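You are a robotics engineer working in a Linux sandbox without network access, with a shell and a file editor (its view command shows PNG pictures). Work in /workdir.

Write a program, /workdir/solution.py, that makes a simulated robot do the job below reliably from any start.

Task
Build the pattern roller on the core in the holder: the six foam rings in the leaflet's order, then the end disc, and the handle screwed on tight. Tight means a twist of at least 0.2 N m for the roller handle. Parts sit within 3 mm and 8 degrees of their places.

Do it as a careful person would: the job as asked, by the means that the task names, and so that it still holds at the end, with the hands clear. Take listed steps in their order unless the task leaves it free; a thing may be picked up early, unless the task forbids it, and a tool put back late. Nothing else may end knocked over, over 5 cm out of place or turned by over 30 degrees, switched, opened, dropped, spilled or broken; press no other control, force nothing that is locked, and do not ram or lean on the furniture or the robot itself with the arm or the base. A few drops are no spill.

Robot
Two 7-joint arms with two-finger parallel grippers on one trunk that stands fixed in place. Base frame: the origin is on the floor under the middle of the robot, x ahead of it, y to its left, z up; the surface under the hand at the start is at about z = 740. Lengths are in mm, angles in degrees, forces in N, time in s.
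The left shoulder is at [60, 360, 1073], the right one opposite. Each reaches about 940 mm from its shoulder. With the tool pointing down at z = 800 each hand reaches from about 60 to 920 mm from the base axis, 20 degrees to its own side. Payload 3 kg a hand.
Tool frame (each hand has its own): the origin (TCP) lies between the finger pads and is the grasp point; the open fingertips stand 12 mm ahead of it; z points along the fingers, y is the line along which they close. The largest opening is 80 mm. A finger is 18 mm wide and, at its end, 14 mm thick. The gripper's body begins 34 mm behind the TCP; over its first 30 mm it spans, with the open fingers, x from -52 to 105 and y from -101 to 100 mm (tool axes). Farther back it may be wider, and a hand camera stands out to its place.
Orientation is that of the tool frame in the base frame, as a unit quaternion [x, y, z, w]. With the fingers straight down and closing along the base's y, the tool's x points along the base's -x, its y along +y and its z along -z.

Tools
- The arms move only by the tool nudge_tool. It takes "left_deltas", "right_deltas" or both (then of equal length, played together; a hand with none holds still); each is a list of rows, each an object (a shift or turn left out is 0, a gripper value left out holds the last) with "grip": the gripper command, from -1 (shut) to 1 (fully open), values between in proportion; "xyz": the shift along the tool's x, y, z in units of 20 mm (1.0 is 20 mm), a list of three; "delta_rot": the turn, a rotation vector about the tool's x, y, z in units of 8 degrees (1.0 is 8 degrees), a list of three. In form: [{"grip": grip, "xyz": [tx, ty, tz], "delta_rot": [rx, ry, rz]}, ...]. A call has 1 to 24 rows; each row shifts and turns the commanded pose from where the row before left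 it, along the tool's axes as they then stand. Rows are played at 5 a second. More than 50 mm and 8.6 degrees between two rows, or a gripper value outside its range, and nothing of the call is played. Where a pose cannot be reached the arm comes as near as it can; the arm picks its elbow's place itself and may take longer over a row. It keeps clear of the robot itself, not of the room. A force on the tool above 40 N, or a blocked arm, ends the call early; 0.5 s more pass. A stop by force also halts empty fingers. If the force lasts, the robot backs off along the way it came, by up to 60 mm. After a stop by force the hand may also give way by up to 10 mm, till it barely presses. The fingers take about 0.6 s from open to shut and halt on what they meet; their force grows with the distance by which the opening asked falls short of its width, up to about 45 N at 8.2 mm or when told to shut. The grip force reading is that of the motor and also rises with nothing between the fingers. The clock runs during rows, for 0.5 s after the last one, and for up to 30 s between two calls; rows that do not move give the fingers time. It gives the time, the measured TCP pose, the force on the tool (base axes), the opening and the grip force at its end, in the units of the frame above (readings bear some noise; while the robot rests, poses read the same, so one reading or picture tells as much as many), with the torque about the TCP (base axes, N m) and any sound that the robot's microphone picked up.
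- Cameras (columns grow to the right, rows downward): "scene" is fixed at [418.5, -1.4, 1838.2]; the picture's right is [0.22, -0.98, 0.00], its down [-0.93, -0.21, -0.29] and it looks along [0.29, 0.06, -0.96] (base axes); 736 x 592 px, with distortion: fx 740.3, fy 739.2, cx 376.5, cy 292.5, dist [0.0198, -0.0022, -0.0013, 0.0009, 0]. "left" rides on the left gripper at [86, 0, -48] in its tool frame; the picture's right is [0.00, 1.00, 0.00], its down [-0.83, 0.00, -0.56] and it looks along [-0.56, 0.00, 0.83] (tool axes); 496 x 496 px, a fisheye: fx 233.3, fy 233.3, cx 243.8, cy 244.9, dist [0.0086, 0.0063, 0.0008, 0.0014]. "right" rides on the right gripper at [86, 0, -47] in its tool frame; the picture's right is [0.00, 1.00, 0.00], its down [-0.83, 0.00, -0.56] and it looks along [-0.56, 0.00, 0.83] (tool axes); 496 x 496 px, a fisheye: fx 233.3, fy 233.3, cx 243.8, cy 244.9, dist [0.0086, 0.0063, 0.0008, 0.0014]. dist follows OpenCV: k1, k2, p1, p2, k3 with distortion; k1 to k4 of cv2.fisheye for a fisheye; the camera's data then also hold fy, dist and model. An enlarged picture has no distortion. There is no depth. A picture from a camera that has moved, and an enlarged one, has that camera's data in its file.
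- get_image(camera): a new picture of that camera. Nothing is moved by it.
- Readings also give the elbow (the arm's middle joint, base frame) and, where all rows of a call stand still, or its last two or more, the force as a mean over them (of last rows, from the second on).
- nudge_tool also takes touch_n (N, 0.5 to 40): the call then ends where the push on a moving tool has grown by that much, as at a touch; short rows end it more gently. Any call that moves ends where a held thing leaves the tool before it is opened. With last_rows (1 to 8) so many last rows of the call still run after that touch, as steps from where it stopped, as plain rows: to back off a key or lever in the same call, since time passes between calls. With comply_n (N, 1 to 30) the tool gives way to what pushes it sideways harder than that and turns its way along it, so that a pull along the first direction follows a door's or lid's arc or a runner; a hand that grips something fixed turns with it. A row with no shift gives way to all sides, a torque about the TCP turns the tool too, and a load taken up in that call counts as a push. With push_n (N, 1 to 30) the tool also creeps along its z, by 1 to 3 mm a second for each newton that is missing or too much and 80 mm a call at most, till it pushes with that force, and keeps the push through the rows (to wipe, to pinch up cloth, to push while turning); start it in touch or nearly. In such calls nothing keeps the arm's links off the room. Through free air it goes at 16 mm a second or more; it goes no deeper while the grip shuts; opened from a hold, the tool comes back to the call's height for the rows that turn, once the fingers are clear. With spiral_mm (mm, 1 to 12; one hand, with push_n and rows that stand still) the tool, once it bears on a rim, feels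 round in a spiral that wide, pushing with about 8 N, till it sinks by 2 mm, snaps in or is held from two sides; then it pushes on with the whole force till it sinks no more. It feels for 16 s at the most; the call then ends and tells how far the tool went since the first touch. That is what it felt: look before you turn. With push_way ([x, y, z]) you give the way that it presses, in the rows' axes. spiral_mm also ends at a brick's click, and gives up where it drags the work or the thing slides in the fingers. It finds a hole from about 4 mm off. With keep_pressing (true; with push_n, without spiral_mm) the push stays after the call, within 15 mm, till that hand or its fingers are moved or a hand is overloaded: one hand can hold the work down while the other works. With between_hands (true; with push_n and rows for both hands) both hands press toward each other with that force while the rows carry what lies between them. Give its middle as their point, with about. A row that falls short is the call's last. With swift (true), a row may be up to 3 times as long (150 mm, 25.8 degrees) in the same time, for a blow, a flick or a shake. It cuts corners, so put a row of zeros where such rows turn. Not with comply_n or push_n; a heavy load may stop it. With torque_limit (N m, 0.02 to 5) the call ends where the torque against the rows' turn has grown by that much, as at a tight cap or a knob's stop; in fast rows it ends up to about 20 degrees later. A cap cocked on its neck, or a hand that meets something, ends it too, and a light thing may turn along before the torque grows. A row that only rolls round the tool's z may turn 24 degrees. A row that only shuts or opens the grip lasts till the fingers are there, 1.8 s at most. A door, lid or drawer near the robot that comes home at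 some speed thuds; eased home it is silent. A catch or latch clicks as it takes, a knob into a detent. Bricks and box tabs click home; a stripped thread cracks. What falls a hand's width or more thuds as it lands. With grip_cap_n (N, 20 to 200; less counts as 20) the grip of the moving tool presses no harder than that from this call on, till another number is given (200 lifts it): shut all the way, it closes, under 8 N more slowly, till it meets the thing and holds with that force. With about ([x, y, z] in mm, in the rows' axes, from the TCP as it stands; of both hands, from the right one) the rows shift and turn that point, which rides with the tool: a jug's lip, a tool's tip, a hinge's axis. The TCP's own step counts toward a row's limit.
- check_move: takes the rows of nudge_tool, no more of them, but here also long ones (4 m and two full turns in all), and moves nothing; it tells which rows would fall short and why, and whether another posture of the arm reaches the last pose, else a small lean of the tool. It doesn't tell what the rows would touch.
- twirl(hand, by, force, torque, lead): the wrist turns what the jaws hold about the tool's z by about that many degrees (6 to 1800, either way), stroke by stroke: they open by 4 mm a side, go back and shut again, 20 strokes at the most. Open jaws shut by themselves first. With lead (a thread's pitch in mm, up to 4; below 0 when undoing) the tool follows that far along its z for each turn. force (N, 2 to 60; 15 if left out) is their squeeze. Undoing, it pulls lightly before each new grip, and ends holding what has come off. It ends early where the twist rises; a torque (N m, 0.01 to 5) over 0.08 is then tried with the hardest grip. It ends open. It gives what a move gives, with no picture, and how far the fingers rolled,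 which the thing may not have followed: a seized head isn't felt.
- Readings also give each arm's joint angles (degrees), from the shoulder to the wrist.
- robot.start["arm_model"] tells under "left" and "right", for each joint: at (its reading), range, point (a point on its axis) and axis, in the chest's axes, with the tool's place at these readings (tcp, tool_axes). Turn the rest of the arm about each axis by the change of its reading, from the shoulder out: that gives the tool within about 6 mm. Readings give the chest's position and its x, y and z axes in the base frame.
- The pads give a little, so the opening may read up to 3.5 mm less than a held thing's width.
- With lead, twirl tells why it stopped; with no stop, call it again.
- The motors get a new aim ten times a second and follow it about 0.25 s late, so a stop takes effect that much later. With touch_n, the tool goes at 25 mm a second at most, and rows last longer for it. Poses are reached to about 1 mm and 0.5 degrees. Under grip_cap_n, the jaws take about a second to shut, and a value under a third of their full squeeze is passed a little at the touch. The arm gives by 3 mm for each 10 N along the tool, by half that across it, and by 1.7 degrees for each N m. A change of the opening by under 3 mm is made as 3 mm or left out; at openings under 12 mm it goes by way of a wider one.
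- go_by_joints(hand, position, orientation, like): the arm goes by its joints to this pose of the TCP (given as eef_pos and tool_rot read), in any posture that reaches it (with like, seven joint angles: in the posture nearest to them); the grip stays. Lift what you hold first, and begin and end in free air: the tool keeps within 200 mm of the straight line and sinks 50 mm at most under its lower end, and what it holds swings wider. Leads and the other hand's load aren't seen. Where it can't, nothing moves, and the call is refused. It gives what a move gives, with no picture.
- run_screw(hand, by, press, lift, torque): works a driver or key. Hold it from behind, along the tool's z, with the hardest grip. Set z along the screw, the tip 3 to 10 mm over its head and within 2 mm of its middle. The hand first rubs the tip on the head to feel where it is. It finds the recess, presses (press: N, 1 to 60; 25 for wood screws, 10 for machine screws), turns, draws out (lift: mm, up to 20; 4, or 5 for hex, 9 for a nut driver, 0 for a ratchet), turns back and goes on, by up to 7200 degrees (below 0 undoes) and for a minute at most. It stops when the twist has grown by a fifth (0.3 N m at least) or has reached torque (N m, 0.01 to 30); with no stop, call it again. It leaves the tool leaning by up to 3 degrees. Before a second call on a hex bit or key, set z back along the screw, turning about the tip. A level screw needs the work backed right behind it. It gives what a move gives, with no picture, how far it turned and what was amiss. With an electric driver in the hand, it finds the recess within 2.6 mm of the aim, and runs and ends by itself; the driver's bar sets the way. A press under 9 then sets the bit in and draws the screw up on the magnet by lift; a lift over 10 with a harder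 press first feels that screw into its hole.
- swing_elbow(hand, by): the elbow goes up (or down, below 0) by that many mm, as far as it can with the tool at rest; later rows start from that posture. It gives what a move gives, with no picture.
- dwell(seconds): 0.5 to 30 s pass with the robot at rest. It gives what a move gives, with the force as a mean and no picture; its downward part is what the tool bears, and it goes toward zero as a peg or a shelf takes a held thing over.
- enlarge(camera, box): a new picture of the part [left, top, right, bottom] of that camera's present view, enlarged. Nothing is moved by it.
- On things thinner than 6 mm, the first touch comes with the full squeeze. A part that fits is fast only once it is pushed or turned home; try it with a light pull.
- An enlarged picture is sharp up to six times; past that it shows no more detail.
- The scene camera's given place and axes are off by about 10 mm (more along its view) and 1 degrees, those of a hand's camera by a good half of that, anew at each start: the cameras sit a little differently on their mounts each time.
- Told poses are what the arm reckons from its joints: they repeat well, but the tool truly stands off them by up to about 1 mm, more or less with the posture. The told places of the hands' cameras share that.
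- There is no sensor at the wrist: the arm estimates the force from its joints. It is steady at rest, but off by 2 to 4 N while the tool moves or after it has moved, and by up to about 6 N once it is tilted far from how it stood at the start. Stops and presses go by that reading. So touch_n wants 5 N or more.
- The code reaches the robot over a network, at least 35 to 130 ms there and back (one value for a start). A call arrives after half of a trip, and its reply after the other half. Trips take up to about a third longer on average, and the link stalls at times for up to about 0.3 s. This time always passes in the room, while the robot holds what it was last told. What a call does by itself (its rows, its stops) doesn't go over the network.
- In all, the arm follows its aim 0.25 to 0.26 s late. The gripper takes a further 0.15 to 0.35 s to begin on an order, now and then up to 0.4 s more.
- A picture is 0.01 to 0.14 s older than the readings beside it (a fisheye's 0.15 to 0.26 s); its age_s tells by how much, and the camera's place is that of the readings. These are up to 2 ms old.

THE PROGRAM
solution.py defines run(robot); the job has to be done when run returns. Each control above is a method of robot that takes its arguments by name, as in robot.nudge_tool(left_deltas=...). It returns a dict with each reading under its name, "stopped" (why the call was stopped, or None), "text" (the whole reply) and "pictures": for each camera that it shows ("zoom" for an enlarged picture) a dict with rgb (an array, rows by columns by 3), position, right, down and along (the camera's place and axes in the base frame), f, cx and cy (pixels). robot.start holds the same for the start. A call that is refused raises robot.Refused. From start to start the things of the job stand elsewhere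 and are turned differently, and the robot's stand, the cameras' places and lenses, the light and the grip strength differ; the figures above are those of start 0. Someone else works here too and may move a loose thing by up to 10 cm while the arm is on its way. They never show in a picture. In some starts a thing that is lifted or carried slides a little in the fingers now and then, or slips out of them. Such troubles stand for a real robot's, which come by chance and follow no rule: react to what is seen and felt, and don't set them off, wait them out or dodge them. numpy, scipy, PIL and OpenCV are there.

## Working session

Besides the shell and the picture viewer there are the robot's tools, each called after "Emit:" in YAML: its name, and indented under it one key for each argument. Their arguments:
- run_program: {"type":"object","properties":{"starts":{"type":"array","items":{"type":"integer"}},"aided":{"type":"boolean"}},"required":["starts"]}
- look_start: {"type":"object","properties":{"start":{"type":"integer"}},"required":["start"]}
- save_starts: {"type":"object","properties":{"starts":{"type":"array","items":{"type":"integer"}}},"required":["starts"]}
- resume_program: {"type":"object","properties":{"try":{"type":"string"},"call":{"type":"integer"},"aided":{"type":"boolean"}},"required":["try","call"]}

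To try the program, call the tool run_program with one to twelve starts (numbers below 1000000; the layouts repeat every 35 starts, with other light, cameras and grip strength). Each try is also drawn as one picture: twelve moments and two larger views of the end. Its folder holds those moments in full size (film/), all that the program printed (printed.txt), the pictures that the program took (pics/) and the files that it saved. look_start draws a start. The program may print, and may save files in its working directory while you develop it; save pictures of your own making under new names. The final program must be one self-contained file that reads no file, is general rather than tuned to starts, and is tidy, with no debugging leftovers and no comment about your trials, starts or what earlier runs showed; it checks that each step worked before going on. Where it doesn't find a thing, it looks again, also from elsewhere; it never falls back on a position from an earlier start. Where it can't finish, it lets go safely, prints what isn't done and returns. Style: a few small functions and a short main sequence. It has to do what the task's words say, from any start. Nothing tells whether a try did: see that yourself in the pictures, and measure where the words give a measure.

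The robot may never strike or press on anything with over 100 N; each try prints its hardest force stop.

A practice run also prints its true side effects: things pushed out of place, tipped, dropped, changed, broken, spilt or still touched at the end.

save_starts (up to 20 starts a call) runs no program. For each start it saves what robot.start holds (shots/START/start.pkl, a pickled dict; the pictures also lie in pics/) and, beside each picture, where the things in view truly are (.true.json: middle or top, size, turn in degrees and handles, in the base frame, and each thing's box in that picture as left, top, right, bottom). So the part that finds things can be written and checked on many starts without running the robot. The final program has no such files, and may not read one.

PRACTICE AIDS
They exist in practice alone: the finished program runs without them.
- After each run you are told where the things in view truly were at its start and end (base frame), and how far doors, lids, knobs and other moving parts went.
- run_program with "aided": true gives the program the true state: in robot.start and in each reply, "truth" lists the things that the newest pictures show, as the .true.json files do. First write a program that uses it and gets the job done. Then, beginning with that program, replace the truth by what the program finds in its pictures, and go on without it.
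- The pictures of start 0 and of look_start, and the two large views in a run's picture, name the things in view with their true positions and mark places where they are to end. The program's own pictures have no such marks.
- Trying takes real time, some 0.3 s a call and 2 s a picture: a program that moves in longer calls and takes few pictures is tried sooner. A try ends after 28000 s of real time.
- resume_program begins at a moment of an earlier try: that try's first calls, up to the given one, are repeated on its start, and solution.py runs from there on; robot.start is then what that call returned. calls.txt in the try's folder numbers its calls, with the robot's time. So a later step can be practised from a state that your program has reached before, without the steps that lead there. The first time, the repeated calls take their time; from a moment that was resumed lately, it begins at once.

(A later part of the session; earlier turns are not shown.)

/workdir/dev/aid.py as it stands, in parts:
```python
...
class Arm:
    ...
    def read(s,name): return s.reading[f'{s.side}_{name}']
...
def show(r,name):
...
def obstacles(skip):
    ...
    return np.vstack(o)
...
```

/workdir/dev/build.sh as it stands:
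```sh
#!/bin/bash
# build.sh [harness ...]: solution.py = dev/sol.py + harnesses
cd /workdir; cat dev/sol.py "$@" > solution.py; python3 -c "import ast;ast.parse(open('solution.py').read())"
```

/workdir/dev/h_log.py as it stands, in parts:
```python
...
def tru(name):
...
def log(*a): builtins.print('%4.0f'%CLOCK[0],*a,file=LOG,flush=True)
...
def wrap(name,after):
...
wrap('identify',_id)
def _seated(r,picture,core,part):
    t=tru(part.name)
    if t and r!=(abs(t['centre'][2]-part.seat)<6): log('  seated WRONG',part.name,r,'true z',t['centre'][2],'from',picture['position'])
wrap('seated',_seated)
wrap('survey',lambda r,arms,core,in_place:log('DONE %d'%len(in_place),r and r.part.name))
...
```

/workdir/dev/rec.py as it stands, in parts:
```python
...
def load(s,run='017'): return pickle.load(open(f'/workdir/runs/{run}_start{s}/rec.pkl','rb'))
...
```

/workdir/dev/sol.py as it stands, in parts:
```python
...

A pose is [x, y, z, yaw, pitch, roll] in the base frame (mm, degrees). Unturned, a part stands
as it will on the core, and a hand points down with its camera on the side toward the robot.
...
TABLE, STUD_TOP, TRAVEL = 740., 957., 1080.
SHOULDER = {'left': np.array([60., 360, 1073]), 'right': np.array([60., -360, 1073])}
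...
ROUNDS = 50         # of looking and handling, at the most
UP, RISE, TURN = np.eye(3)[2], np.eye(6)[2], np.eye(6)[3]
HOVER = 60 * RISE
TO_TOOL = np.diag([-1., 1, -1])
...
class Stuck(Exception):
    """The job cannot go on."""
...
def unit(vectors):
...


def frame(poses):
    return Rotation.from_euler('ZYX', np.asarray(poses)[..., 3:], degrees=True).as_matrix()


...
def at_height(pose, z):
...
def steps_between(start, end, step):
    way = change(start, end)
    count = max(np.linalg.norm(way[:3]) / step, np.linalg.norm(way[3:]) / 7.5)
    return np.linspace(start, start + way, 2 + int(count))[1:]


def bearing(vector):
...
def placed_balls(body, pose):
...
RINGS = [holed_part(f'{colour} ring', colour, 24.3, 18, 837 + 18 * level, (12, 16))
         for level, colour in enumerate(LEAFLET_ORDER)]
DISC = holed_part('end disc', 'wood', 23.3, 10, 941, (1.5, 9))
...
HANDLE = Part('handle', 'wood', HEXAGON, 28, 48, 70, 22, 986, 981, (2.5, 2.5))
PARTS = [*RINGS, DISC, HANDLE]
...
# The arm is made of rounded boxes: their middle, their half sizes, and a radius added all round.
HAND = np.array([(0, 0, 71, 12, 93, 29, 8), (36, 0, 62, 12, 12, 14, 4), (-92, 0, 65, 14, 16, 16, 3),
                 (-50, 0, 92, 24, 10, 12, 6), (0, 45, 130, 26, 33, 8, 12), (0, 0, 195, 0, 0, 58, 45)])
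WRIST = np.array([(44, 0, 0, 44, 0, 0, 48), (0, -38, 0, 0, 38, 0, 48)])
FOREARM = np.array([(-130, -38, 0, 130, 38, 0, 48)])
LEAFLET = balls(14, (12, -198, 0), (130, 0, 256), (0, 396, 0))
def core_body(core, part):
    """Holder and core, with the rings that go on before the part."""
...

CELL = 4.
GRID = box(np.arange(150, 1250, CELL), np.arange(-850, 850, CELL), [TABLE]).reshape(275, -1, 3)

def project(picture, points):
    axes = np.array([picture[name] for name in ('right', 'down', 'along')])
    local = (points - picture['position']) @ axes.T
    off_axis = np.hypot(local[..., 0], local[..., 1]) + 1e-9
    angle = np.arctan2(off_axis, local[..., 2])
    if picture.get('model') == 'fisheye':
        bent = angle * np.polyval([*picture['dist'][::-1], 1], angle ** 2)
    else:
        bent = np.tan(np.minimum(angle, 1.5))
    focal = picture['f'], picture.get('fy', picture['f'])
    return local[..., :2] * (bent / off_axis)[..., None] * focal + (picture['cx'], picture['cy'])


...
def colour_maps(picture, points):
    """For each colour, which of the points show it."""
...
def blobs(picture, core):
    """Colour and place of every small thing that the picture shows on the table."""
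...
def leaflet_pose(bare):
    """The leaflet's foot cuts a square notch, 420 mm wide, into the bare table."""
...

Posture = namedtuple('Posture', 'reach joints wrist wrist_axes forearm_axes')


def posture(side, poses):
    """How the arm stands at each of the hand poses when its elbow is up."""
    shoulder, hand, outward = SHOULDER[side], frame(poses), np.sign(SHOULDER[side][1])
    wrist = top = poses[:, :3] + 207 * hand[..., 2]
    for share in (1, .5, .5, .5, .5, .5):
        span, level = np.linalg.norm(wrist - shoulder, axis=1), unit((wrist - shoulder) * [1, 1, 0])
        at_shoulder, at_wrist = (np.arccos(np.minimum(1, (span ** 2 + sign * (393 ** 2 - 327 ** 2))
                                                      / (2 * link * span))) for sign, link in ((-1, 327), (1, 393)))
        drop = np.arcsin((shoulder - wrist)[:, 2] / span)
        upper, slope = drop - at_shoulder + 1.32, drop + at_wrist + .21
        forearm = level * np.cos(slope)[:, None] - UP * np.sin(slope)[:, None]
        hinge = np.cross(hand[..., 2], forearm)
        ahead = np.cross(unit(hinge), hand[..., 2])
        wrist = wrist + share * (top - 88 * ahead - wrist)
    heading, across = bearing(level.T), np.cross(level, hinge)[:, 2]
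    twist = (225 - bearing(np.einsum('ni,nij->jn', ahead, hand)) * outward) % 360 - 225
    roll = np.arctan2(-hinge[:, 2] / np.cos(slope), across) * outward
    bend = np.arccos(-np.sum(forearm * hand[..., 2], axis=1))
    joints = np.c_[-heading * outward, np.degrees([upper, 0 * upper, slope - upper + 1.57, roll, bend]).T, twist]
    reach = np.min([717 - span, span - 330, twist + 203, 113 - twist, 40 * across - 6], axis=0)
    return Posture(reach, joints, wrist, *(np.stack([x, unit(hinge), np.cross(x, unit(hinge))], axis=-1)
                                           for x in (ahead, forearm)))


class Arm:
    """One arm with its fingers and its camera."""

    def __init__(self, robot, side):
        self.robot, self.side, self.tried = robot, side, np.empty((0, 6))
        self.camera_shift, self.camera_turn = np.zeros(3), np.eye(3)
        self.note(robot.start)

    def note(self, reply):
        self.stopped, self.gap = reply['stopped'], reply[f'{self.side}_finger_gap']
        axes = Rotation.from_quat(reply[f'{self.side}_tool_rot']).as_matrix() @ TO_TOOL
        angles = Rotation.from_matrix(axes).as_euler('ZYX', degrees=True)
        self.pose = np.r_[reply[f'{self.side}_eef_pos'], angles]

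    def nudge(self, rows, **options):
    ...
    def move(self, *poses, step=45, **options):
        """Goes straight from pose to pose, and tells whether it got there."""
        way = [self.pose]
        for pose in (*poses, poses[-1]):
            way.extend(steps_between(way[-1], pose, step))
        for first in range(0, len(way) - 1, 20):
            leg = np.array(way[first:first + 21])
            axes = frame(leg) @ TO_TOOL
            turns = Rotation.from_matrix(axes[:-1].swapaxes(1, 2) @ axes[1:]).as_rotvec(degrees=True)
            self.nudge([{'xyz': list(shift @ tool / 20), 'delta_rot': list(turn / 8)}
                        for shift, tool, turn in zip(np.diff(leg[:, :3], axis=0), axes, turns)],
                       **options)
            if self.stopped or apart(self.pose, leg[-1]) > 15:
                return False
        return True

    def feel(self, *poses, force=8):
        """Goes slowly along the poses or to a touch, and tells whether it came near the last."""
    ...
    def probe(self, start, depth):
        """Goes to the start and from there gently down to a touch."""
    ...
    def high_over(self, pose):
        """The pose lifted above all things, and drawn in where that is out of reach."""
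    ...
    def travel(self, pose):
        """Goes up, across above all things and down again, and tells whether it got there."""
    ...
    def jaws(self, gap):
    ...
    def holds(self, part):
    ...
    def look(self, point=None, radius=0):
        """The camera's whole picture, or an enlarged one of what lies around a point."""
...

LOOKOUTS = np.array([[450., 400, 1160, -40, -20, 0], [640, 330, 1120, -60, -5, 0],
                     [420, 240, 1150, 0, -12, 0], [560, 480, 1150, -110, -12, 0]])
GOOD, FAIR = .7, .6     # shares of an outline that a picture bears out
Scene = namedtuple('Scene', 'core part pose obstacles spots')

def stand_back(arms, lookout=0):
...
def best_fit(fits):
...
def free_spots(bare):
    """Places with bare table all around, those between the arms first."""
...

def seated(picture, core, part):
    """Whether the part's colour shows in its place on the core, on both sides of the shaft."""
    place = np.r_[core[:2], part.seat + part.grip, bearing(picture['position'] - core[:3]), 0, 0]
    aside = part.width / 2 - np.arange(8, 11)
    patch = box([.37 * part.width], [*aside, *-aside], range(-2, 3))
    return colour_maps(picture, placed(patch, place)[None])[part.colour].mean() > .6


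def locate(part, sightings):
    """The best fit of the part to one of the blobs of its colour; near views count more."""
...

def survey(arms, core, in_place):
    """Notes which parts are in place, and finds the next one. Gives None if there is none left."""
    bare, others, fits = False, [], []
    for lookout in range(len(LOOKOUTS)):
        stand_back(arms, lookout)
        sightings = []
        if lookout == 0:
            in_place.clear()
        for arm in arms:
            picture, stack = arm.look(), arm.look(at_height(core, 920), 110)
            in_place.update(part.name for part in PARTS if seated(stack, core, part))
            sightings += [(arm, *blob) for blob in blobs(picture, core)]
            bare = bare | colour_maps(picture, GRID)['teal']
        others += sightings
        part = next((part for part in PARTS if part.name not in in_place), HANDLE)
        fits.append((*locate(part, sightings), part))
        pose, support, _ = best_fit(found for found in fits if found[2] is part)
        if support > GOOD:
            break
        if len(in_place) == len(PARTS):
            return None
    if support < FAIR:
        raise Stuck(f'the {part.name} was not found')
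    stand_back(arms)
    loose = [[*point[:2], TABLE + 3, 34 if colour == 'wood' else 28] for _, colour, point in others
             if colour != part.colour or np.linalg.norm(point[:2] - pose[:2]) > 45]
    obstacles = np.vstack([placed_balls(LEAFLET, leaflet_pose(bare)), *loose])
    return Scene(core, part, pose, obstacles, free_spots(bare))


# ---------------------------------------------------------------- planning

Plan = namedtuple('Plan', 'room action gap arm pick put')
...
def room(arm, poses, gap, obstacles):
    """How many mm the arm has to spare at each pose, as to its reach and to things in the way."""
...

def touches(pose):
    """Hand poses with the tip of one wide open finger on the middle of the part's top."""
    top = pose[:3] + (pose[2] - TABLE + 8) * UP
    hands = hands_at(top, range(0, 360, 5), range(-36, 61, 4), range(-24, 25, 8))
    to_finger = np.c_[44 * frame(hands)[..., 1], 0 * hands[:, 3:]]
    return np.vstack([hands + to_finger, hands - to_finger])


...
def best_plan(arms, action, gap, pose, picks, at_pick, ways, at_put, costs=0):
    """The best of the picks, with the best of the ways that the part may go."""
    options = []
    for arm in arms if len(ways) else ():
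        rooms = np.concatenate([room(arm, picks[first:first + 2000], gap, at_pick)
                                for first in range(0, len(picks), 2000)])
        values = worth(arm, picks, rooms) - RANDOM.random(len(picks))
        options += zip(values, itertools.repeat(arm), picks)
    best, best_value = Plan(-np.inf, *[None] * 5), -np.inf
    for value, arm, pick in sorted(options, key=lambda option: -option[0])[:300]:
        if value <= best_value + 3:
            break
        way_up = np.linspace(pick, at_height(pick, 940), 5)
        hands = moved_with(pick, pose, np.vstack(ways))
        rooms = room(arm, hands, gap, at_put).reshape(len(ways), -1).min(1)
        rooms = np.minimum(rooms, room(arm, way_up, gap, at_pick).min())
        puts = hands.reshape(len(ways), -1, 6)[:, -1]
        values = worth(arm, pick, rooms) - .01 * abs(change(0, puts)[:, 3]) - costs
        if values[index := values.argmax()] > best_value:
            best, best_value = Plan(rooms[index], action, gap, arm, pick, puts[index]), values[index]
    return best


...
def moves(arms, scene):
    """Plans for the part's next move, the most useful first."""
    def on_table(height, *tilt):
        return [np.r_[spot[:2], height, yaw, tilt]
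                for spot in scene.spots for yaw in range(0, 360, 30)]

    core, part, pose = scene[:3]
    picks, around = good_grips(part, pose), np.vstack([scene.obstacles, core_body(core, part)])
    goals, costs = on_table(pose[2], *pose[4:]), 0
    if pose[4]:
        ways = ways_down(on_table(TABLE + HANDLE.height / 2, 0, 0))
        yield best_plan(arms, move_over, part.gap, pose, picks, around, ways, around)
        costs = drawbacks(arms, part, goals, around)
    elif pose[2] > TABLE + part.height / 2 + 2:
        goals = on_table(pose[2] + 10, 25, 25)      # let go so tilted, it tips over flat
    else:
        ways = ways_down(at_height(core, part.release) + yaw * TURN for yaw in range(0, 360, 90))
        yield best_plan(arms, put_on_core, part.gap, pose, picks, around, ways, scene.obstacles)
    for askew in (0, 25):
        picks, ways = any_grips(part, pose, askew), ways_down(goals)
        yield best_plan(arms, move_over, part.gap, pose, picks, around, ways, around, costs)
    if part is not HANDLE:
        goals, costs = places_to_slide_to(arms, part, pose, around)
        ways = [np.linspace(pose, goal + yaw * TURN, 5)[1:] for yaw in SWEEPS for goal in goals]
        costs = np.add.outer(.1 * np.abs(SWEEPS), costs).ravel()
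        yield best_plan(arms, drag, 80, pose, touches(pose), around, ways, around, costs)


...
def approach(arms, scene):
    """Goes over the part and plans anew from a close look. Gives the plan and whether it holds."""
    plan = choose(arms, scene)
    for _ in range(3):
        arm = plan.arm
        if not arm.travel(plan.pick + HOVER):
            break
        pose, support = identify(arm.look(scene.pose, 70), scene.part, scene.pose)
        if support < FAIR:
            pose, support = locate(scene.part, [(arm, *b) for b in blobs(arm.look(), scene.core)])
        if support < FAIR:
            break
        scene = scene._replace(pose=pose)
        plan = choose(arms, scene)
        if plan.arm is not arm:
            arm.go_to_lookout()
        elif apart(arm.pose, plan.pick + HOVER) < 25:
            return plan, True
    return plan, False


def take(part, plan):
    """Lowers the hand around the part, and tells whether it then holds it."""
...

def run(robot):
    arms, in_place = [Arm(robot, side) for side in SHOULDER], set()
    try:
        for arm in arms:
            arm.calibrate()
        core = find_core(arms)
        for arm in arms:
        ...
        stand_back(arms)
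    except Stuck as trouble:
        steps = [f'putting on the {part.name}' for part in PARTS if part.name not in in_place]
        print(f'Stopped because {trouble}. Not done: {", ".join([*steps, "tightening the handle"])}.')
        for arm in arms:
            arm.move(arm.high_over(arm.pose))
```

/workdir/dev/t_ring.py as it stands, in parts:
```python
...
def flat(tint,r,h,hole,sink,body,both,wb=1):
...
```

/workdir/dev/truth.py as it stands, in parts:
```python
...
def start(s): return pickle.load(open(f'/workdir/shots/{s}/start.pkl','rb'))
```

```bash
cd /workdir; python3 - <<'E'
s=open('dev/sol.py').read()
a=s.index("def survey("); b=s.index("# ---------------------------------------------------------------- planning")
s=s[:a]+'''def loose_things(sightings, part, pose):
    """Balls around everything on the table but the part itself."""
    return [[*point[:2], TABLE + 3, 34 if colour == 'wood' else 28] for _, colour, point in sightings
            if colour != part.colour or np.linalg.norm(point[:2] - pose[:2]) > 45]


def survey(arms, core, in_place):
    """Notes which parts are in place, and finds the next one. Gives None if there is none left."""
    bare, others, fits = False, [], []
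    for lookout in range(len(LOOKOUTS)):
        stand_back(arms, lookout)
        sightings = []
        if lookout == 0:
            in_place.clear()
        for arm in arms:
            picture, stack = arm.look(), arm.look(at_height(core, 920), 110)
            in_place.update(part.name for part in PARTS if shows(stack, core, part, part.seat))
            fits += [(at_height(core, CAUGHT), FAIR, ring) for ring in RINGS
                     if shows(stack, core, ring, CAUGHT)]
            sightings += [(arm, *blob) for blob in blobs(picture, core)]
            bare = bare | colour_maps(picture, GRID)['teal']
        others += sightings
        part = next((part for part in PARTS if part.name not in in_place), HANDLE)
        fits.append((*locate(part, sightings), part))
        pose, support, _ = best_fit(found for found in fits if found[2] is part)
        if support > GOOD:
            break
        if len(in_place) == len(PARTS):
            return None
    if support < FAIR:
        raise Stuck(f'the {part.name} was not found')
    stand_back(arms)
    leaflet = placed_balls(LEAFLET, leaflet_pose(bare))
    return Scene(core, part, pose, np.vstack([leaflet, *loose_things(others, part, pose)]),
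                 free_spots(bare))


'''+s[b:]
s=s.replace('''def seated(picture, core, part):
    """Whether the part's colour shows in its place on the core, on both sides of the shaft."""
    place = np.r_[core[:2], part.seat + part.grip,''','''def shows(picture, core, part, z):
    """Whether the part's colour shows at that height on the core, on both sides of the shaft."""
    place = np.r_[core[:2], z + part.grip,''')
s=s.replace("Scene = namedtuple(","CAUGHT = 947.           # the height of a ring that has caught on top of the shaft\nScene = namedtuple(")
s=s.replace('''        if not arm.travel(plan.pick + HOVER):
            break
''','''        if not arm.travel(plan.pick + HOVER):
            break
        if scene.pose[2] == CAUGHT:
            return plan, True
''')
s=s.replace('''        goals = on_table(pose[2] + 10, 25, 25)      # let go so tilted, it tips over flat
''','''        # A fallen part is taken off whatever it lies on, and let go so tilted that it tips flat.
        around = around[np.linalg.norm(around[:, :3] - pose[:3], axis=1) > 60]
        goals = on_table(TABLE + part.height / 2 + 27, 25, 25)
''')
s=s.replace('''def touches(pose):''','''def touches(part, pose):''').replace("top = pose[:3] + (pose[2] - TABLE + 8) * UP","top = pose[:3] + (part.height / 2 + 8) * UP").replace("touches(pose)","touches(part, pose)")
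open('dev/sol.py','w').write(s)
s=open('dev/h_log.py').read()
s=s.replace("def _seated(r,picture,core,part):\n    t=tru(part.name)\n    if t and r!=(abs(t['centre'][2]-part.seat)<6): log('  seated WRONG',part.name,r,'true z',t['centre'][2],'from',picture['position'])\nwrap('seated',_seated)",
"def _seated(r,picture,core,part,z):\n    t=tru(part.name)\n    if t and r!=(abs(t['centre'][2]-z)<6) and abs(t['centre'][2]-927)+abs(z-947)>3 and (r or picture['position'][0]<400 and t['centre'][2]!=986): log('  seated WRONG',part.name,z,r,'true z',t['centre'][2],'from',picture['position'])\nwrap('shows',_seated)")
open('dev/h_log.py','w').write(s)
E
cat > dev/h_odd.py <<'E'

# ---- leave some parts once in an odd pose
_put=put_on_core; ODDED=set(); KINDS=['caught','stack','stack']; ROUNDS=22
def put_on_core(part,plan):
    if part.name in ODDED or part in (HANDLE,DISC): return _put(part,plan)
    ODDED.add(part.name); arm=plan.arm; k=PARTS.index(part); kind=KINDS[(k+int(tru('core')['centre'][1]//50))%len(KINDS)]
    if kind=='caught':
        if take(part,plan) and arm.travel(plan.put+HOVER):
            arm.probe(plan.put+[2,2,50,30,0,0],40); arm.jaws(70); arm.move(arm.pose+HOVER); arm.look()
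            log('ODDED',part.name,kind,tru(part.name)['centre'],'tilt',tru(part.name)['tilt'])
        return
    pose=np.r_[tru(part.name)['centre'],0,0,0]; nxt=np.array(tru(PARTS[k+1].name)['centre']); top=2*nxt[2]-TABLE
    core=np.r_[tru('core')['centre'][:2],TABLE,0,0,0]; obs=np.vstack([core_body(core,HANDLE),SCENE[-1].obstacles[SCENE[-1].obstacles[:,3]==14]])
    goal=[*nxt[:2]+[4,3],top+part.height/2+1]
    puts=np.array([np.r_[goal,yaw,plan.pick[4],0] for yaw in range(0,360,20)])+3*RISE
    rooms=room(arm,puts,70,obs); put=puts[rooms.argmax()]
    if rooms.max()<8: log('ODDED skipped',kind); return _put(part,plan)
    if not take(part,plan): return
    ok=arm.travel(put+HOVER) and arm.feel(put); arm.jaws(plan.gap); arm.move(put+HOVER); arm.look()
    log('ODDED',part.name,kind,ok,tru(part.name)['centre'],'tilt',tru(part.name)['tilt'])
SCENE=[]
wrap('survey',lambda r,*a:SCENE.append(r))
def screw_tight(arms,core): pass
E
sed -i 's/part in (HANDLE,DISC)/part is HANDLE or part is DISC/' dev/h_odd.py
cp dev/sol.py dev/sol_v7.py; dev/build.sh dev/h_log.py dev/h_odd.py
```

```text
(no output)
```

Emit:
run_program:
  starts: [3,10,14]
  aided: true

```text
start 3: the program ran to its end; ended at 1146 s after 697 calls; force stops 0; side effects: none; picture: runs/043_start3/film.png
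truly, at the start (base frame, mm): dotted foam ring middle [553.0, 168.0, 749.0], turned -175.0 degrees; barred foam ring middle [727.0, -22.0, 749.0], turned -150.0 degrees; starred foam ring middle [785.0, 67.0, 749.0], turned 27.0 degrees; chequered foam ring middle [745.0, 373.0, 749.0], turned 48.0 degrees; speckled foam ring middle [469.0, 140.0, 749.0], turned -35.0 degrees; diamond foam ring middle [632.0, -187.0, 749.0], turned 95.0 degrees; end disc middle [494.0, -115.0, 745.0], turned 100.0 degrees; roller handle middle [659.0, 259.0, 753.0], turned -98.0 degrees; roller core middle [660.0, 150.0, 852.0], turned -90.0 degrees
truly, at the end (base frame, mm): dotted foam ring middle [660.0, 149.0, 837.0], turned 180.0 degrees; barred foam ring middle [660.0, 149.0, 855.0], turned 180.0 degrees; starred foam ring middle [660.0, 149.0, 873.0], turned 0.0 degrees; chequered foam ring middle [660.0, 149.0, 891.0], turned -90.0 degrees; speckled foam ring middle [660.0, 149.0, 909.0], turned 90.0 degrees; diamond foam ring middle [660.0, 149.0, 927.0], turned -91.0 degrees; end disc middle [660.0, 150.0, 941.0], turned 89.0 degrees; roller handle middle [660.0, 150.0, 986.0], turned -1.0 degrees

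start 10: the program ran to its end; ended at 1002 s after 604 calls; force stops 0; side effects: none; picture: runs/043_start10/film.png
truly, at the start (base frame, mm): dotted foam ring middle [575.0, 42.0, 749.0], turned -51.0 degrees; barred foam ring middle [715.0, 269.0, 749.0], turned 57.0 degrees; starred foam ring middle [768.0, 57.0, 749.0], turned -10.0 degrees; chequered foam ring middle [746.0, 175.0, 749.0], turned 63.0 degrees; speckled foam ring middle [782.0, 416.0, 749.0], turned -99.0 degrees; diamond foam ring middle [675.0, -147.0, 749.0], turned 154.0 degrees; end disc middle [670.0, -41.0, 745.0], turned -38.0 degrees; roller handle middle [591.0, 189.0, 753.0], turned 178.0 degrees; roller core middle [660.0, 100.0, 852.0], turned -90.0 degrees
truly, at the end (base frame, mm): dotted foam ring middle [660.0, 100.0, 837.0], turned -90.0 degrees; barred foam ring middle [660.0, 100.0, 855.0], turned 180.0 degrees; starred foam ring middle [660.0, 100.0, 873.0], turned 0.0 degrees; chequered foam ring middle [660.0, 100.0, 891.0], turned 180.0 degrees; speckled foam ring middle [660.0, 100.0, 909.0], turned 90.0 degrees; diamond foam ring middle [660.0, 100.0, 927.0], turned -90.0 degrees; end disc middle [660.0, 100.0, 941.0], turned 1.0 degrees; roller handle middle [660.0, 100.0, 986.0], turned -1.0 degrees

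start 14: the program ran to its end; ended at 1037 s after 662 calls; force stops 0; side effects: none; picture: runs/043_start14/film.png
truly, at the start (base frame, mm): dotted foam ring middle [644.0, -395.0, 749.0], turned -72.0 degrees; barred foam ring middle [756.0, 218.0, 749.0], turned 155.0 degrees; starred foam ring middle [630.0, -87.0, 749.0], turned 133.0 degrees; chequered foam ring middle [768.0, -44.0, 749.0], turned -39.0 degrees; speckled foam ring middle [589.0, 153.0, 749.0], turned 26.0 degrees; diamond foam ring middle [590.0, -282.0, 749.0], turned 168.0 degrees; end disc middle [682.0, -255.0, 745.0], turned -140.0 degrees; roller handle middle [787.0, 105.0, 753.0], turned 171.0 degrees
truly, at the end (base frame, mm): dotted foam ring middle [660.0, 0.0, 837.0], turned -90.0 degrees; barred foam ring middle [660.0, 0.0, 855.0], turned 180.0 degrees; starred foam ring middle [660.0, 0.0, 873.0], turned 0.0 degrees; chequered foam ring middle [660.0, 0.0, 891.0], turned 0.0 degrees; speckled foam ring middle [660.0, -1.0, 909.0], turned 90.0 degrees; diamond foam ring middle [660.0, -1.0, 927.0], turned 180.0 degrees; end disc middle [660.0, -1.0, 941.0], turned 180.0 degrees; roller handle middle [660.0, 0.0, 986.0], turned 36.0 degrees
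```

```bash
cd /workdir; f() { grep "ODDED\|ODD close\|FAILED\|LEANT\|WRONG\|thread_on\|force\|set_down\|left the\|dragged" runs/$1/log.txt | sed 's/  */ /g' | cut -c1-130 | grep -v "thread_on True.*\] 1 gap"; }; f 043_start3; echo; f 043_start10; echo; f 043_start14
```

```text
 91 ODDED red ring caught [660.0, 150.0, 950.0] tilt 0
 174 set_down [ 0. 0.2 -1.7 -0.1 0.1 -0.4] gap 52.3
 237 thread_on True red ring l lean 10 true off [-1.3 1.5 -0.4 -0. 0. ] gauge 0.0 probes [21.2 20.8 20.7 20.6 -5. ] 5 gap 52.1
 264 ODDED skipped stack
 315 ODDED skipped stack
 388 ODDED green ring caught [660.0, 152.0, 949.0] tilt 6
 472 set_down [-0.1 0.2 -2.2 0. 0.1 -0.1] gap 53.3
 580 ODDED blue ring stack True [635.0, -185.0, 767.0] tilt 0
 607 ODD close blue ring [ 634.1 -185. 766. 0. 0. ] sup 0.65 err [ -0.9 -0. -1. -14. ]
 621 ODD close blue ring [ 634.7 -185.9 766. 0. 0. ] sup 0.65 err [ -0.3 -0.9 -1. -14. ]
 645 set_down [-0.3 -0.5 -0.2 -0.1 -0. 0. ] gap 52.5
 670 ODD close blue ring [544.3 45.8 766. 0. 0. ] sup 0.65 err [ 1.3 -0.2 -1. 24. ]
 684 ODD close blue ring [544.6 45.8 766. 0. 0. ] sup 0.65 err [ 1.6 -0.2 -1. 24. ]
 708 set_down [ 0.8 0.2 -2.2 -0.4 0.1 0. ] gap 52.3
 813 ODDED purple ring stack True [497.0, -111.0, 759.0] tilt 0
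 839 ODD close purple ring [ 491.4 -111.4 766. 0. 0. ] sup 0.65 err [ -5.6 -0.4 7. -35. ]
 864 set_down [ 1.3 -0.5 -1.4 -0. 0.1 0. ] gap 51.9
1019 set_down [ 0.7 -1.2 -0.2 0.1 -0. 0.1] gap 28.6
1095 set_down [ 0.2 1.1 -0.6 -0.3 0.2 -0.2] gap 28.8

 71 ODDED skipped stack
 144 ODDED orange ring caught [662.0, 102.0, 946.0] tilt 19
 230 set_down [-1.1 -0. -2. 0. 0. 0.1] gap 52.4
 290 thread_on True orange ring r lean 10 true off [ 0.7 3.1 -6.6 -3.2 1. ] gauge 0.0 probes [27.7 28.1 -5.8] 3 gap 52.0
 320 ODDED skipped stack
 354 thread_on True yellow ring r lean 30 true off [ 0.8 1.3 0.3 -1.1 0. ] gauge 0.0 probes [19.3 21. 25.3 -6.6] 4 gap 52.0
 409 ODDED green ring stack True [786.0, 417.0, 767.0] tilt 0
 434 ODD close green ring [784.9 419.4 766. 0. 0. ] sup 0.65 err [ -1.1 2.4 -1. -42. ]
 448 ODD close green ring [786.4 418.9 766. 0. 0. ] sup 0.65 err [ 0.4 1.9 -1. -42. ]
 475 set_down [-0.2 -0.9 -2.4 0.5 -0.1 0.1] gap 52.4
 560 nudge_tool left {} -> the held thing left the tool [ 779.8 425.4 1078.9] F [-1. -1.2 -0.9] 
 594 nudge_tool left {} -> the held thing left the tool [ 777. 423.5 1079.5] F [-0.5 -1.4 -0.7] 
 594 set_down [ -0.9 -0.9 326.5 0.2 -0.1 -0.2] gap 0.0
 702 ODDED purple ring stack True [675.0, -36.0, 759.0] tilt 0
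 788 thread_on True purple ring r lean 0 true off [-7.7 4. 10.6 0. 2. ] gauge 0.0 probes [27.8 28.1 28.1 27.8 28.3 27.9 13.8 15.2 
 892 set_down [-0.2 1.3 -0.5 -0.1 0.1 -0. ] gap 28.8
 947 set_down [-0.9 -0.6 2.4 -1.2 -0.1 -1.1] gap 28.8

 94 ODDED red ring caught [660.0, 2.0, 949.0] tilt 5
 178 set_down [-0.1 -1.5 -1.6 0.1 -0.1 0. ] gap 52.8
 258 ODDED skipped stack
 310 ODDED skipped stack
 388 ODDED green ring caught [662.0, 2.0, 950.0] tilt 8
 476 set_down [ 0.7 -0.7 -2.9 0.3 0.1 0.1] gap 52.8
 556 thread_on True green ring r lean 10 true off [-1. 0.2 0.4 -0.8 0. ] gauge 0.0 probes [19.3 20.1 20. -5.6] 4 gap 52.1
 610 ODDED blue ring stack True [595.0, -279.0, 767.0] tilt 0
 636 ODD close blue ring [ 595.2 -278.8 766. 0. 0. ] sup 0.65 err [ 0.2 0.2 -1. -36. ]
 651 ODD close blue ring [ 595.4 -278.7 766. 0. 0. ] sup 0.65 err [ 0.4 0.3 -1. -36. ]
 675 set_down [ 0.3 -0.1 -1.6 -0.1 -0. 0. ] gap 52.5
 748 ODD close blue ring [503.5 -20.7 766. 0. 0. ] sup 0.65 err [ -3.5 -0.7 6. -33. ]
 772 set_down [ 1.1 0.5 -1.6 -0.1 0.1 -0.1] gap 54.2
 852 ODDED skipped stack
 982 set_down [ 0.2 -1.2 -1.2 0.6 0.1 0.4] gap 29.0
```

```bash
cd /workdir; awk 'length>100{print FILENAME":"NR": "length": "$0}' dev/sol.py; python3 -m pyflakes dev/sol.py 2>&1 | head; wc dev/sol.py
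```

```text
dev/sol.py:138: 102:                  (-50, 0, 92, 24, 10, 12, 6), (0, 45, 130, 26, 33, 8, 12), (0, 0, 195, 0, 0, 58, 45)])
dev/sol.py:272: 116:                                                       / (2 * link * span))) for sign, link in ((-1, 327), (1, 393)))
dev/sol.py:283: 113:     joints = np.c_[-heading * outward, np.degrees([upper, 0 * upper, slope - upper + 1.57, roll, bend]).T, twist]
dev/sol.py:285: 104:     return Posture(reach, joints, wrist, *(np.stack([x, unit(hinge), np.cross(x, unit(hinge))], axis=-1)
dev/sol.py:314: 101:             turns = Rotation.from_matrix(axes[:-1].swapaxes(1, 2) @ axes[1:]).as_rotvec(degrees=True)
dev/sol.py:388: 106:         return dict(picture, position=tcp + turn @ (picture['position'] - tcp - axes @ self.camera_shift),
dev/sol.py:529: 101:     return [[*point[:2], TABLE + 3, 34 if colour == 'wood' else 28] for _, colour, point in sightings
dev/sol.py:578: 105:         squares = sum(np.maximum(abs(x - at) - size, 0) ** 2 for x, at, size in zip(local, middle, half))
dev/sol.py:579: 105:         beside = np.minimum(beside, (np.sqrt(squares) - obstacles[:, 3]).min(1, initial=np.inf) - radius)
dev/sol.py:652: 101:     places, lengths, here = pose + np.c_[shifts, 0 * shifts], cdist(shifts, shifts), len(shifts) // 2
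dev/sol.py:692: 101:             best, best_value = Plan(rooms[index], action, gap, arm, pick, puts[index]), values[index]
dev/sol.py:790: 101:     """Touches the handle's rim on the stud, to learn the hand's height with the stud in its hole."""
dev/sol.py:877: 102:         print(f'Stopped because {trouble}. Not done: {", ".join([*steps, "tightening the handle"])}.')
python3.13: No module named pyflakes
  879  5170 40906 dev/sol.py
```

```bash
cd /workdir; cp dev/sol.py dev/sol_v7.py; python3 - <<'E'
s=open('dev/sol.py').read()
def rep(a,b):
    global s
    assert s.count(a)==1,(s.count(a),a)
    s=s.replace(a,b)
rep('''A pose is [x, y, z, yaw, pitch, roll] in the base frame''','''The hand cameras find the core, and then each part in its turn. After every move they look again,
so a part that has slipped, fallen or been moved is simply taken up anew.

A pose is [x, y, z, yaw, pitch, roll] in the base frame''')
rep("np.linalg.norm(way[3:]) / 7.5)","np.linalg.norm(way[3:]) / 6)")
rep('''def frame(poses):
''','''def frame(poses):
    """The axes of each pose, as the columns of a matrix."""
''')
rep('''HAND = np.array([(0, 0, 71, 12, 93, 29, 8), (36, 0, 62, 12, 12, 14, 4), (-92, 0, 65, 14, 16, 16, 3),
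                 (-50, 0, 92, 24, 10, 12, 6), (0, 45, 130, 26, 33, 8, 12), (0, 0, 195, 0, 0, 58, 45)])
''','''HAND = np.array([(0, 0, 71, 12, 93, 29, 8), (36, 0, 62, 12, 12, 14, 4),
                 (-92, 0, 65, 14, 16, 16, 3), (-50, 0, 92, 24, 10, 12, 6),
                 (0, 45, 130, 26, 33, 8, 12), (0, 0, 195, 0, 0, 58, 45)])
''')
a=s.index("Posture = namedtuple("); b=s.index("class Arm:")
s=s[:a]+'''Posture = namedtuple('Posture', 'reach joints wrist wrist_axes forearm_axes')
UPPER_ARM, LOWER_ARM, HAND_LENGTH, WRIST_OFFSET = 327, 393, 207, 88
LOOKOUTS = np.array([[450., 400, 1160, -40, -20, 0], [640, 330, 1120, -60, -5, 0],
                     [420, 240, 1150, 0, -12, 0], [560, 480, 1150, -110, -12, 0]])


def link_angles(to_wrist):
    """The shoulder's angle and the forearm's slope (rad), allowing for the elbow's offset."""
    span = np.linalg.norm(to_wrist, axis=1)
    drop = np.arcsin(-to_wrist[:, 2] / span)
    at_shoulder, at_wrist = (
        np.arccos(np.minimum(1, (span ** 2 + near ** 2 - far ** 2) / (2 * near * span)))
        for near, far in ((UPPER_ARM, LOWER_ARM), (LOWER_ARM, UPPER_ARM)))
    return drop - at_shoulder + 1.32, drop + at_wrist + .21


def axes_of(x, y):
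    return np.stack([x, unit(y), np.cross(x, unit(y))], axis=-1)


def posture(side, poses):
    """How the arm stands at each of the hand poses when its elbow is up.

    The reach is what is left of the arm's length or of a joint's range, whichever is less.
    """
    shoulder, hand, outward = SHOULDER[side], frame(poses), np.sign(SHOULDER[side][1])
    wrist = top = poses[:, :3] + HAND_LENGTH * hand[..., 2]
    for share in (1, .5, .5, .5, .5, .5):
        to_wrist = wrist - shoulder
        level, (upper, slope) = unit(to_wrist * [1, 1, 0]), link_angles(to_wrist)
        forearm = level * np.cos(slope)[:, None] - UP * np.sin(slope)[:, None]
        hinge = np.cross(hand[..., 2], forearm)
        ahead = np.cross(unit(hinge), hand[..., 2])
        wrist = wrist + share * (top - WRIST_OFFSET * ahead - wrist)
    span, across = np.linalg.norm(to_wrist, axis=1), np.cross(level, hinge)[:, 2]
    roll = np.arctan2(-hinge[:, 2] / np.cos(slope), across) * outward
    bend = np.arccos(-np.sum(forearm * hand[..., 2], axis=1))
    twist = (225 - bearing(np.einsum('ni,nij->jn', ahead, hand)) * outward) % 360 - 225
    between = np.degrees([upper, 0 * upper, slope - upper + np.pi / 2, roll, bend])
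    joints = np.c_[-bearing(level.T) * outward, between.T, twist]
    reach = np.min([717 - span, span - 330, twist + 203, 113 - twist, 40 * across - 6], axis=0)
    return Posture(reach, joints, wrist, axes_of(ahead, hinge), axes_of(forearm, hinge))


'''+s[b:]
rep('''LOOKOUTS = np.array([[450., 400, 1160, -40, -20, 0], [640, 330, 1120, -60, -5, 0],
                     [420, 240, 1150, 0, -12, 0], [560, 480, 1150, -110, -12, 0]])
GOOD''','GOOD')
rep('''            leg = np.array(way[first:first + 21])
            axes = frame(leg) @ TO_TOOL
            turns = Rotation.from_matrix(axes[:-1].swapaxes(1, 2) @ axes[1:]).as_rotvec(degrees=True)
            self.nudge([{'xyz': list(shift @ tool / 20), 'delta_rot': list(turn / 8)}
                        for shift, tool, turn in zip(np.diff(leg[:, :3], axis=0), axes, turns)],
                       **options)
''','''            leg = np.array(way[first:first + 21])
            self.nudge(rows_along(leg), **options)
''')
rep('''class Arm:
''','''def rows_along(poses):
    """The rows that take the tool from the first pose through the others."""
    axes, shifts = frame(poses) @ TO_TOOL, np.diff(poses[:, :3], axis=0)
    turns = Rotation.from_matrix(axes[:-1].swapaxes(1, 2) @ axes[1:]).as_rotvec(degrees=True)
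    return [{'xyz': list(shift @ tool / 20), 'delta_rot': list(turn / 8)}
            for shift, tool, turn in zip(shifts, axes, turns)]


class Arm:
''')
rep('''        return dict(picture, position=tcp + turn @ (picture['position'] - tcp - axes @ self.camera_shift),
                    **{name: turn @ picture[name] for name in ('right', 'down', 'along')})''',
'''        position = tcp + turn @ (picture['position'] - tcp - axes @ self.camera_shift)
        return dict(picture, position=position, **{name: turn @ picture[name] for name in VIEW})''')
rep('''    axes = np.array([picture[name] for name in ('right', 'down', 'along')])
    local = (points - picture['position']) @ axes.T
''','''    """The pixels at which the points show."""
    local = (points - picture['position']) @ np.array([picture[name] for name in VIEW]).T
''')
rep("CELL = 4.\n","VIEW = 'right', 'down', 'along'\nCELL = 4.\n")
rep('''    return [[*point[:2], TABLE + 3, 34 if colour == 'wood' else 28] for _, colour, point in sightings
''','''    return [[*point[:2], TABLE + 3, 34 if colour == 'wood' else 28]
            for _, colour, point in sightings
''')
rep('''        squares = sum(np.maximum(abs(x - at) - size, 0) ** 2 for x, at, size in zip(local, middle, half))
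        beside = np.minimum(beside, (np.sqrt(squares) - obstacles[:, 3]).min(1, initial=np.inf) - radius)
''','''        outside = [np.maximum(abs(x - at) - size, 0) for x, at, size in zip(local, middle, half)]
        distances = np.sqrt(sum(x * x for x in outside)) - obstacles[:, 3]
        beside = np.minimum(beside, distances.min(1, initial=np.inf) - radius)
''')
rep('''    places, lengths, here = pose + np.c_[shifts, 0 * shifts], cdist(shifts, shifts), len(shifts) // 2
    hands = touches(part, pose)[::11] - pose
''','''    places, here = pose + np.c_[shifts, 0 * shifts], len(shifts) // 2
    lengths, hands = cdist(shifts, shifts), touches(part, pose)[::11] - pose
''')
rep('''        if values[index := values.argmax()] > best_value:
            best, best_value = Plan(rooms[index], action, gap, arm, pick, puts[index]), values[index]
''','''        if values.max() > best_value:
            index, best_value = values.argmax(), values.max()
            best = Plan(rooms[index], action, gap, arm, pick, puts[index])
''')
rep('''"""Touches the handle's rim on the stud, to learn the hand's height with the stud in its hole."""''','''"""Touches the handle's rim on the stud, to learn how low the hand goes with the stud inside."""''')
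rep('''    except Stuck as trouble:
        steps = [f'putting on the {part.name}' for part in PARTS if part.name not in in_place]
        print(f'Stopped because {trouble}. Not done: {", ".join([*steps, "tightening the handle"])}.')
        for arm in arms:
            arm.move(arm.high_over(arm.pose))''','''    except (Stuck, robot.Refused) as trouble:
        give_up(arms, in_place, trouble)''')
rep('''def run(robot):''','''def give_up(arms, in_place, trouble):
    """Sets down whatever a hand still holds, lifts the hands clear and says what is left to do."""
    for arm in arms:
        if any(arm.holds(part) for part in PARTS) and arm.squeezing:
            arm.feel(at_height(arm.pose, TABLE + 13))
            arm.jaws(arm.gap + 20)
        arm.move(arm.high_over(arm.pose))
    steps = [f'putting on the {part.name}' for part in PARTS if part.name not in in_place]
    print(f'Stopped: {trouble}. Not done: {", ".join([*steps, "tightening the handle"])}.')


def run(robot):''')
open('dev/sol.py','w').write(s)
E
grep -n "squeezing\|def jaws" -A2 dev/sol.py; python3 - <<'E'
import pickle
R=pickle.load(open('/workdir/runs/043_start3/replies.pkl','rb'))
print([(round(r[6][r[2]+'_finger_gap']),round(r[6][r[2]+'_gripper_force'])) for r in R[20:90]])
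E
```

```text
395:    def jaws(self, gap):
396-        self.nudge([{'grip': gap / 40 - 1}])
397-
--
895:        if any(arm.holds(part) for part in PARTS) and arm.squeezing:
896-            arm.feel(at_height(arm.pose, TABLE + 13))
897-            arm.jaws(arm.gap + 20)
[(80, 0), (80, 0), (80, 0), (80, 0), (80, 0), (80, 0), (70, 0), (70, 0), (52, 30), (52, 30), (52, 29), (52, 30), (52, 30), (52, 30), (70, 0), (70, 0), (70, 0), (70, 0), (70, 0), (70, 0), (80, 0), (80, 0), (80, 0), (80, 0), (80, 0), (80, 0), (80, 0), (80, 0), (80, 0), (80, 0), (80, 0), (80, 0), (80, 0), (80, 0), (80, 0), (80, 0), (80, 0), (80, 0), (80, 0), (80, 0), (80, 0), (80, 0), (80, 0), (80, 0), (80, 0), (80, 0), (80, 0), (80, 0), (70, 0), (70, 0), (52, 30), (52, 30), (52, 30), (52, 30), (52, 30), (69, 0), (69, 0), (69, 0), (69, 0), (80, 0), (80, 0), (80, 0), (80, 0), (70, 0), (70, 0), (52, 30), (52, 30), (52, 30), (52, 30), (52, 30)]
```

```bash
cd /workdir; python3 - <<'E'
s=open('dev/sol.py').read()
def rep(a,b):
    global s
    assert s.count(a)==1,(s.count(a),a)
    s=s.replace(a,b)
rep('''        if any(arm.holds(part) for part in PARTS) and arm.squeezing:
            arm.feel(at_height(arm.pose, TABLE + 13))
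            arm.jaws(arm.gap + 20)
''','''        if arm.squeeze > 10 and arm.gap > 3:
            arm.feel(at_height(arm.pose, TABLE + 13))
            arm.jaws(80)
''')
rep('''        self.stopped, self.gap = reply['stopped'], reply[f'{self.side}_finger_gap']
''','''        self.stopped, self.gap = reply['stopped'], reply[f'{self.side}_finger_gap']
        self.squeeze = reply[f'{self.side}_gripper_force']
''')
open('dev/sol.py','w').write(s)
E
awk 'length>100{print NR": "length": "$0}' dev/sol.py
python3 - <<'E'
import sys; sys.path.insert(0,'/workdir/dev')
import numpy as np, sol, sol_v7
r=np.random.default_rng(0); P=np.c_[r.uniform(400,850,500),r.uniform(-300,400,500),r.uniform(760,1100,500),r.uniform(-180,180,500),r.uniform(-30,50,500),r.uniform(-20,20,500)]
for s in ('left','right'):
    print([float(np.nanmax(abs(a-b))) for a,b in zip(sol.posture(s,P),sol_v7.posture(s,P))])
import pickle; st=pickle.load(open('/workdir/shots/0/start.pkl','rb')); print(st['left_gripper_force'])
E
dev/build.sh dev/h_log.py
```

```text
[5.684341886080802e-14, 0.04562616446082757, 2.2737367544323206e-13, 2.6645352591003757e-15, 2.6645352591003757e-15]
[5.684341886080802e-14, 0.04562616446085599, 2.2737367544323206e-13, 5.3013149425851225e-15, 5.3013149425851225e-15]
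0.0
```

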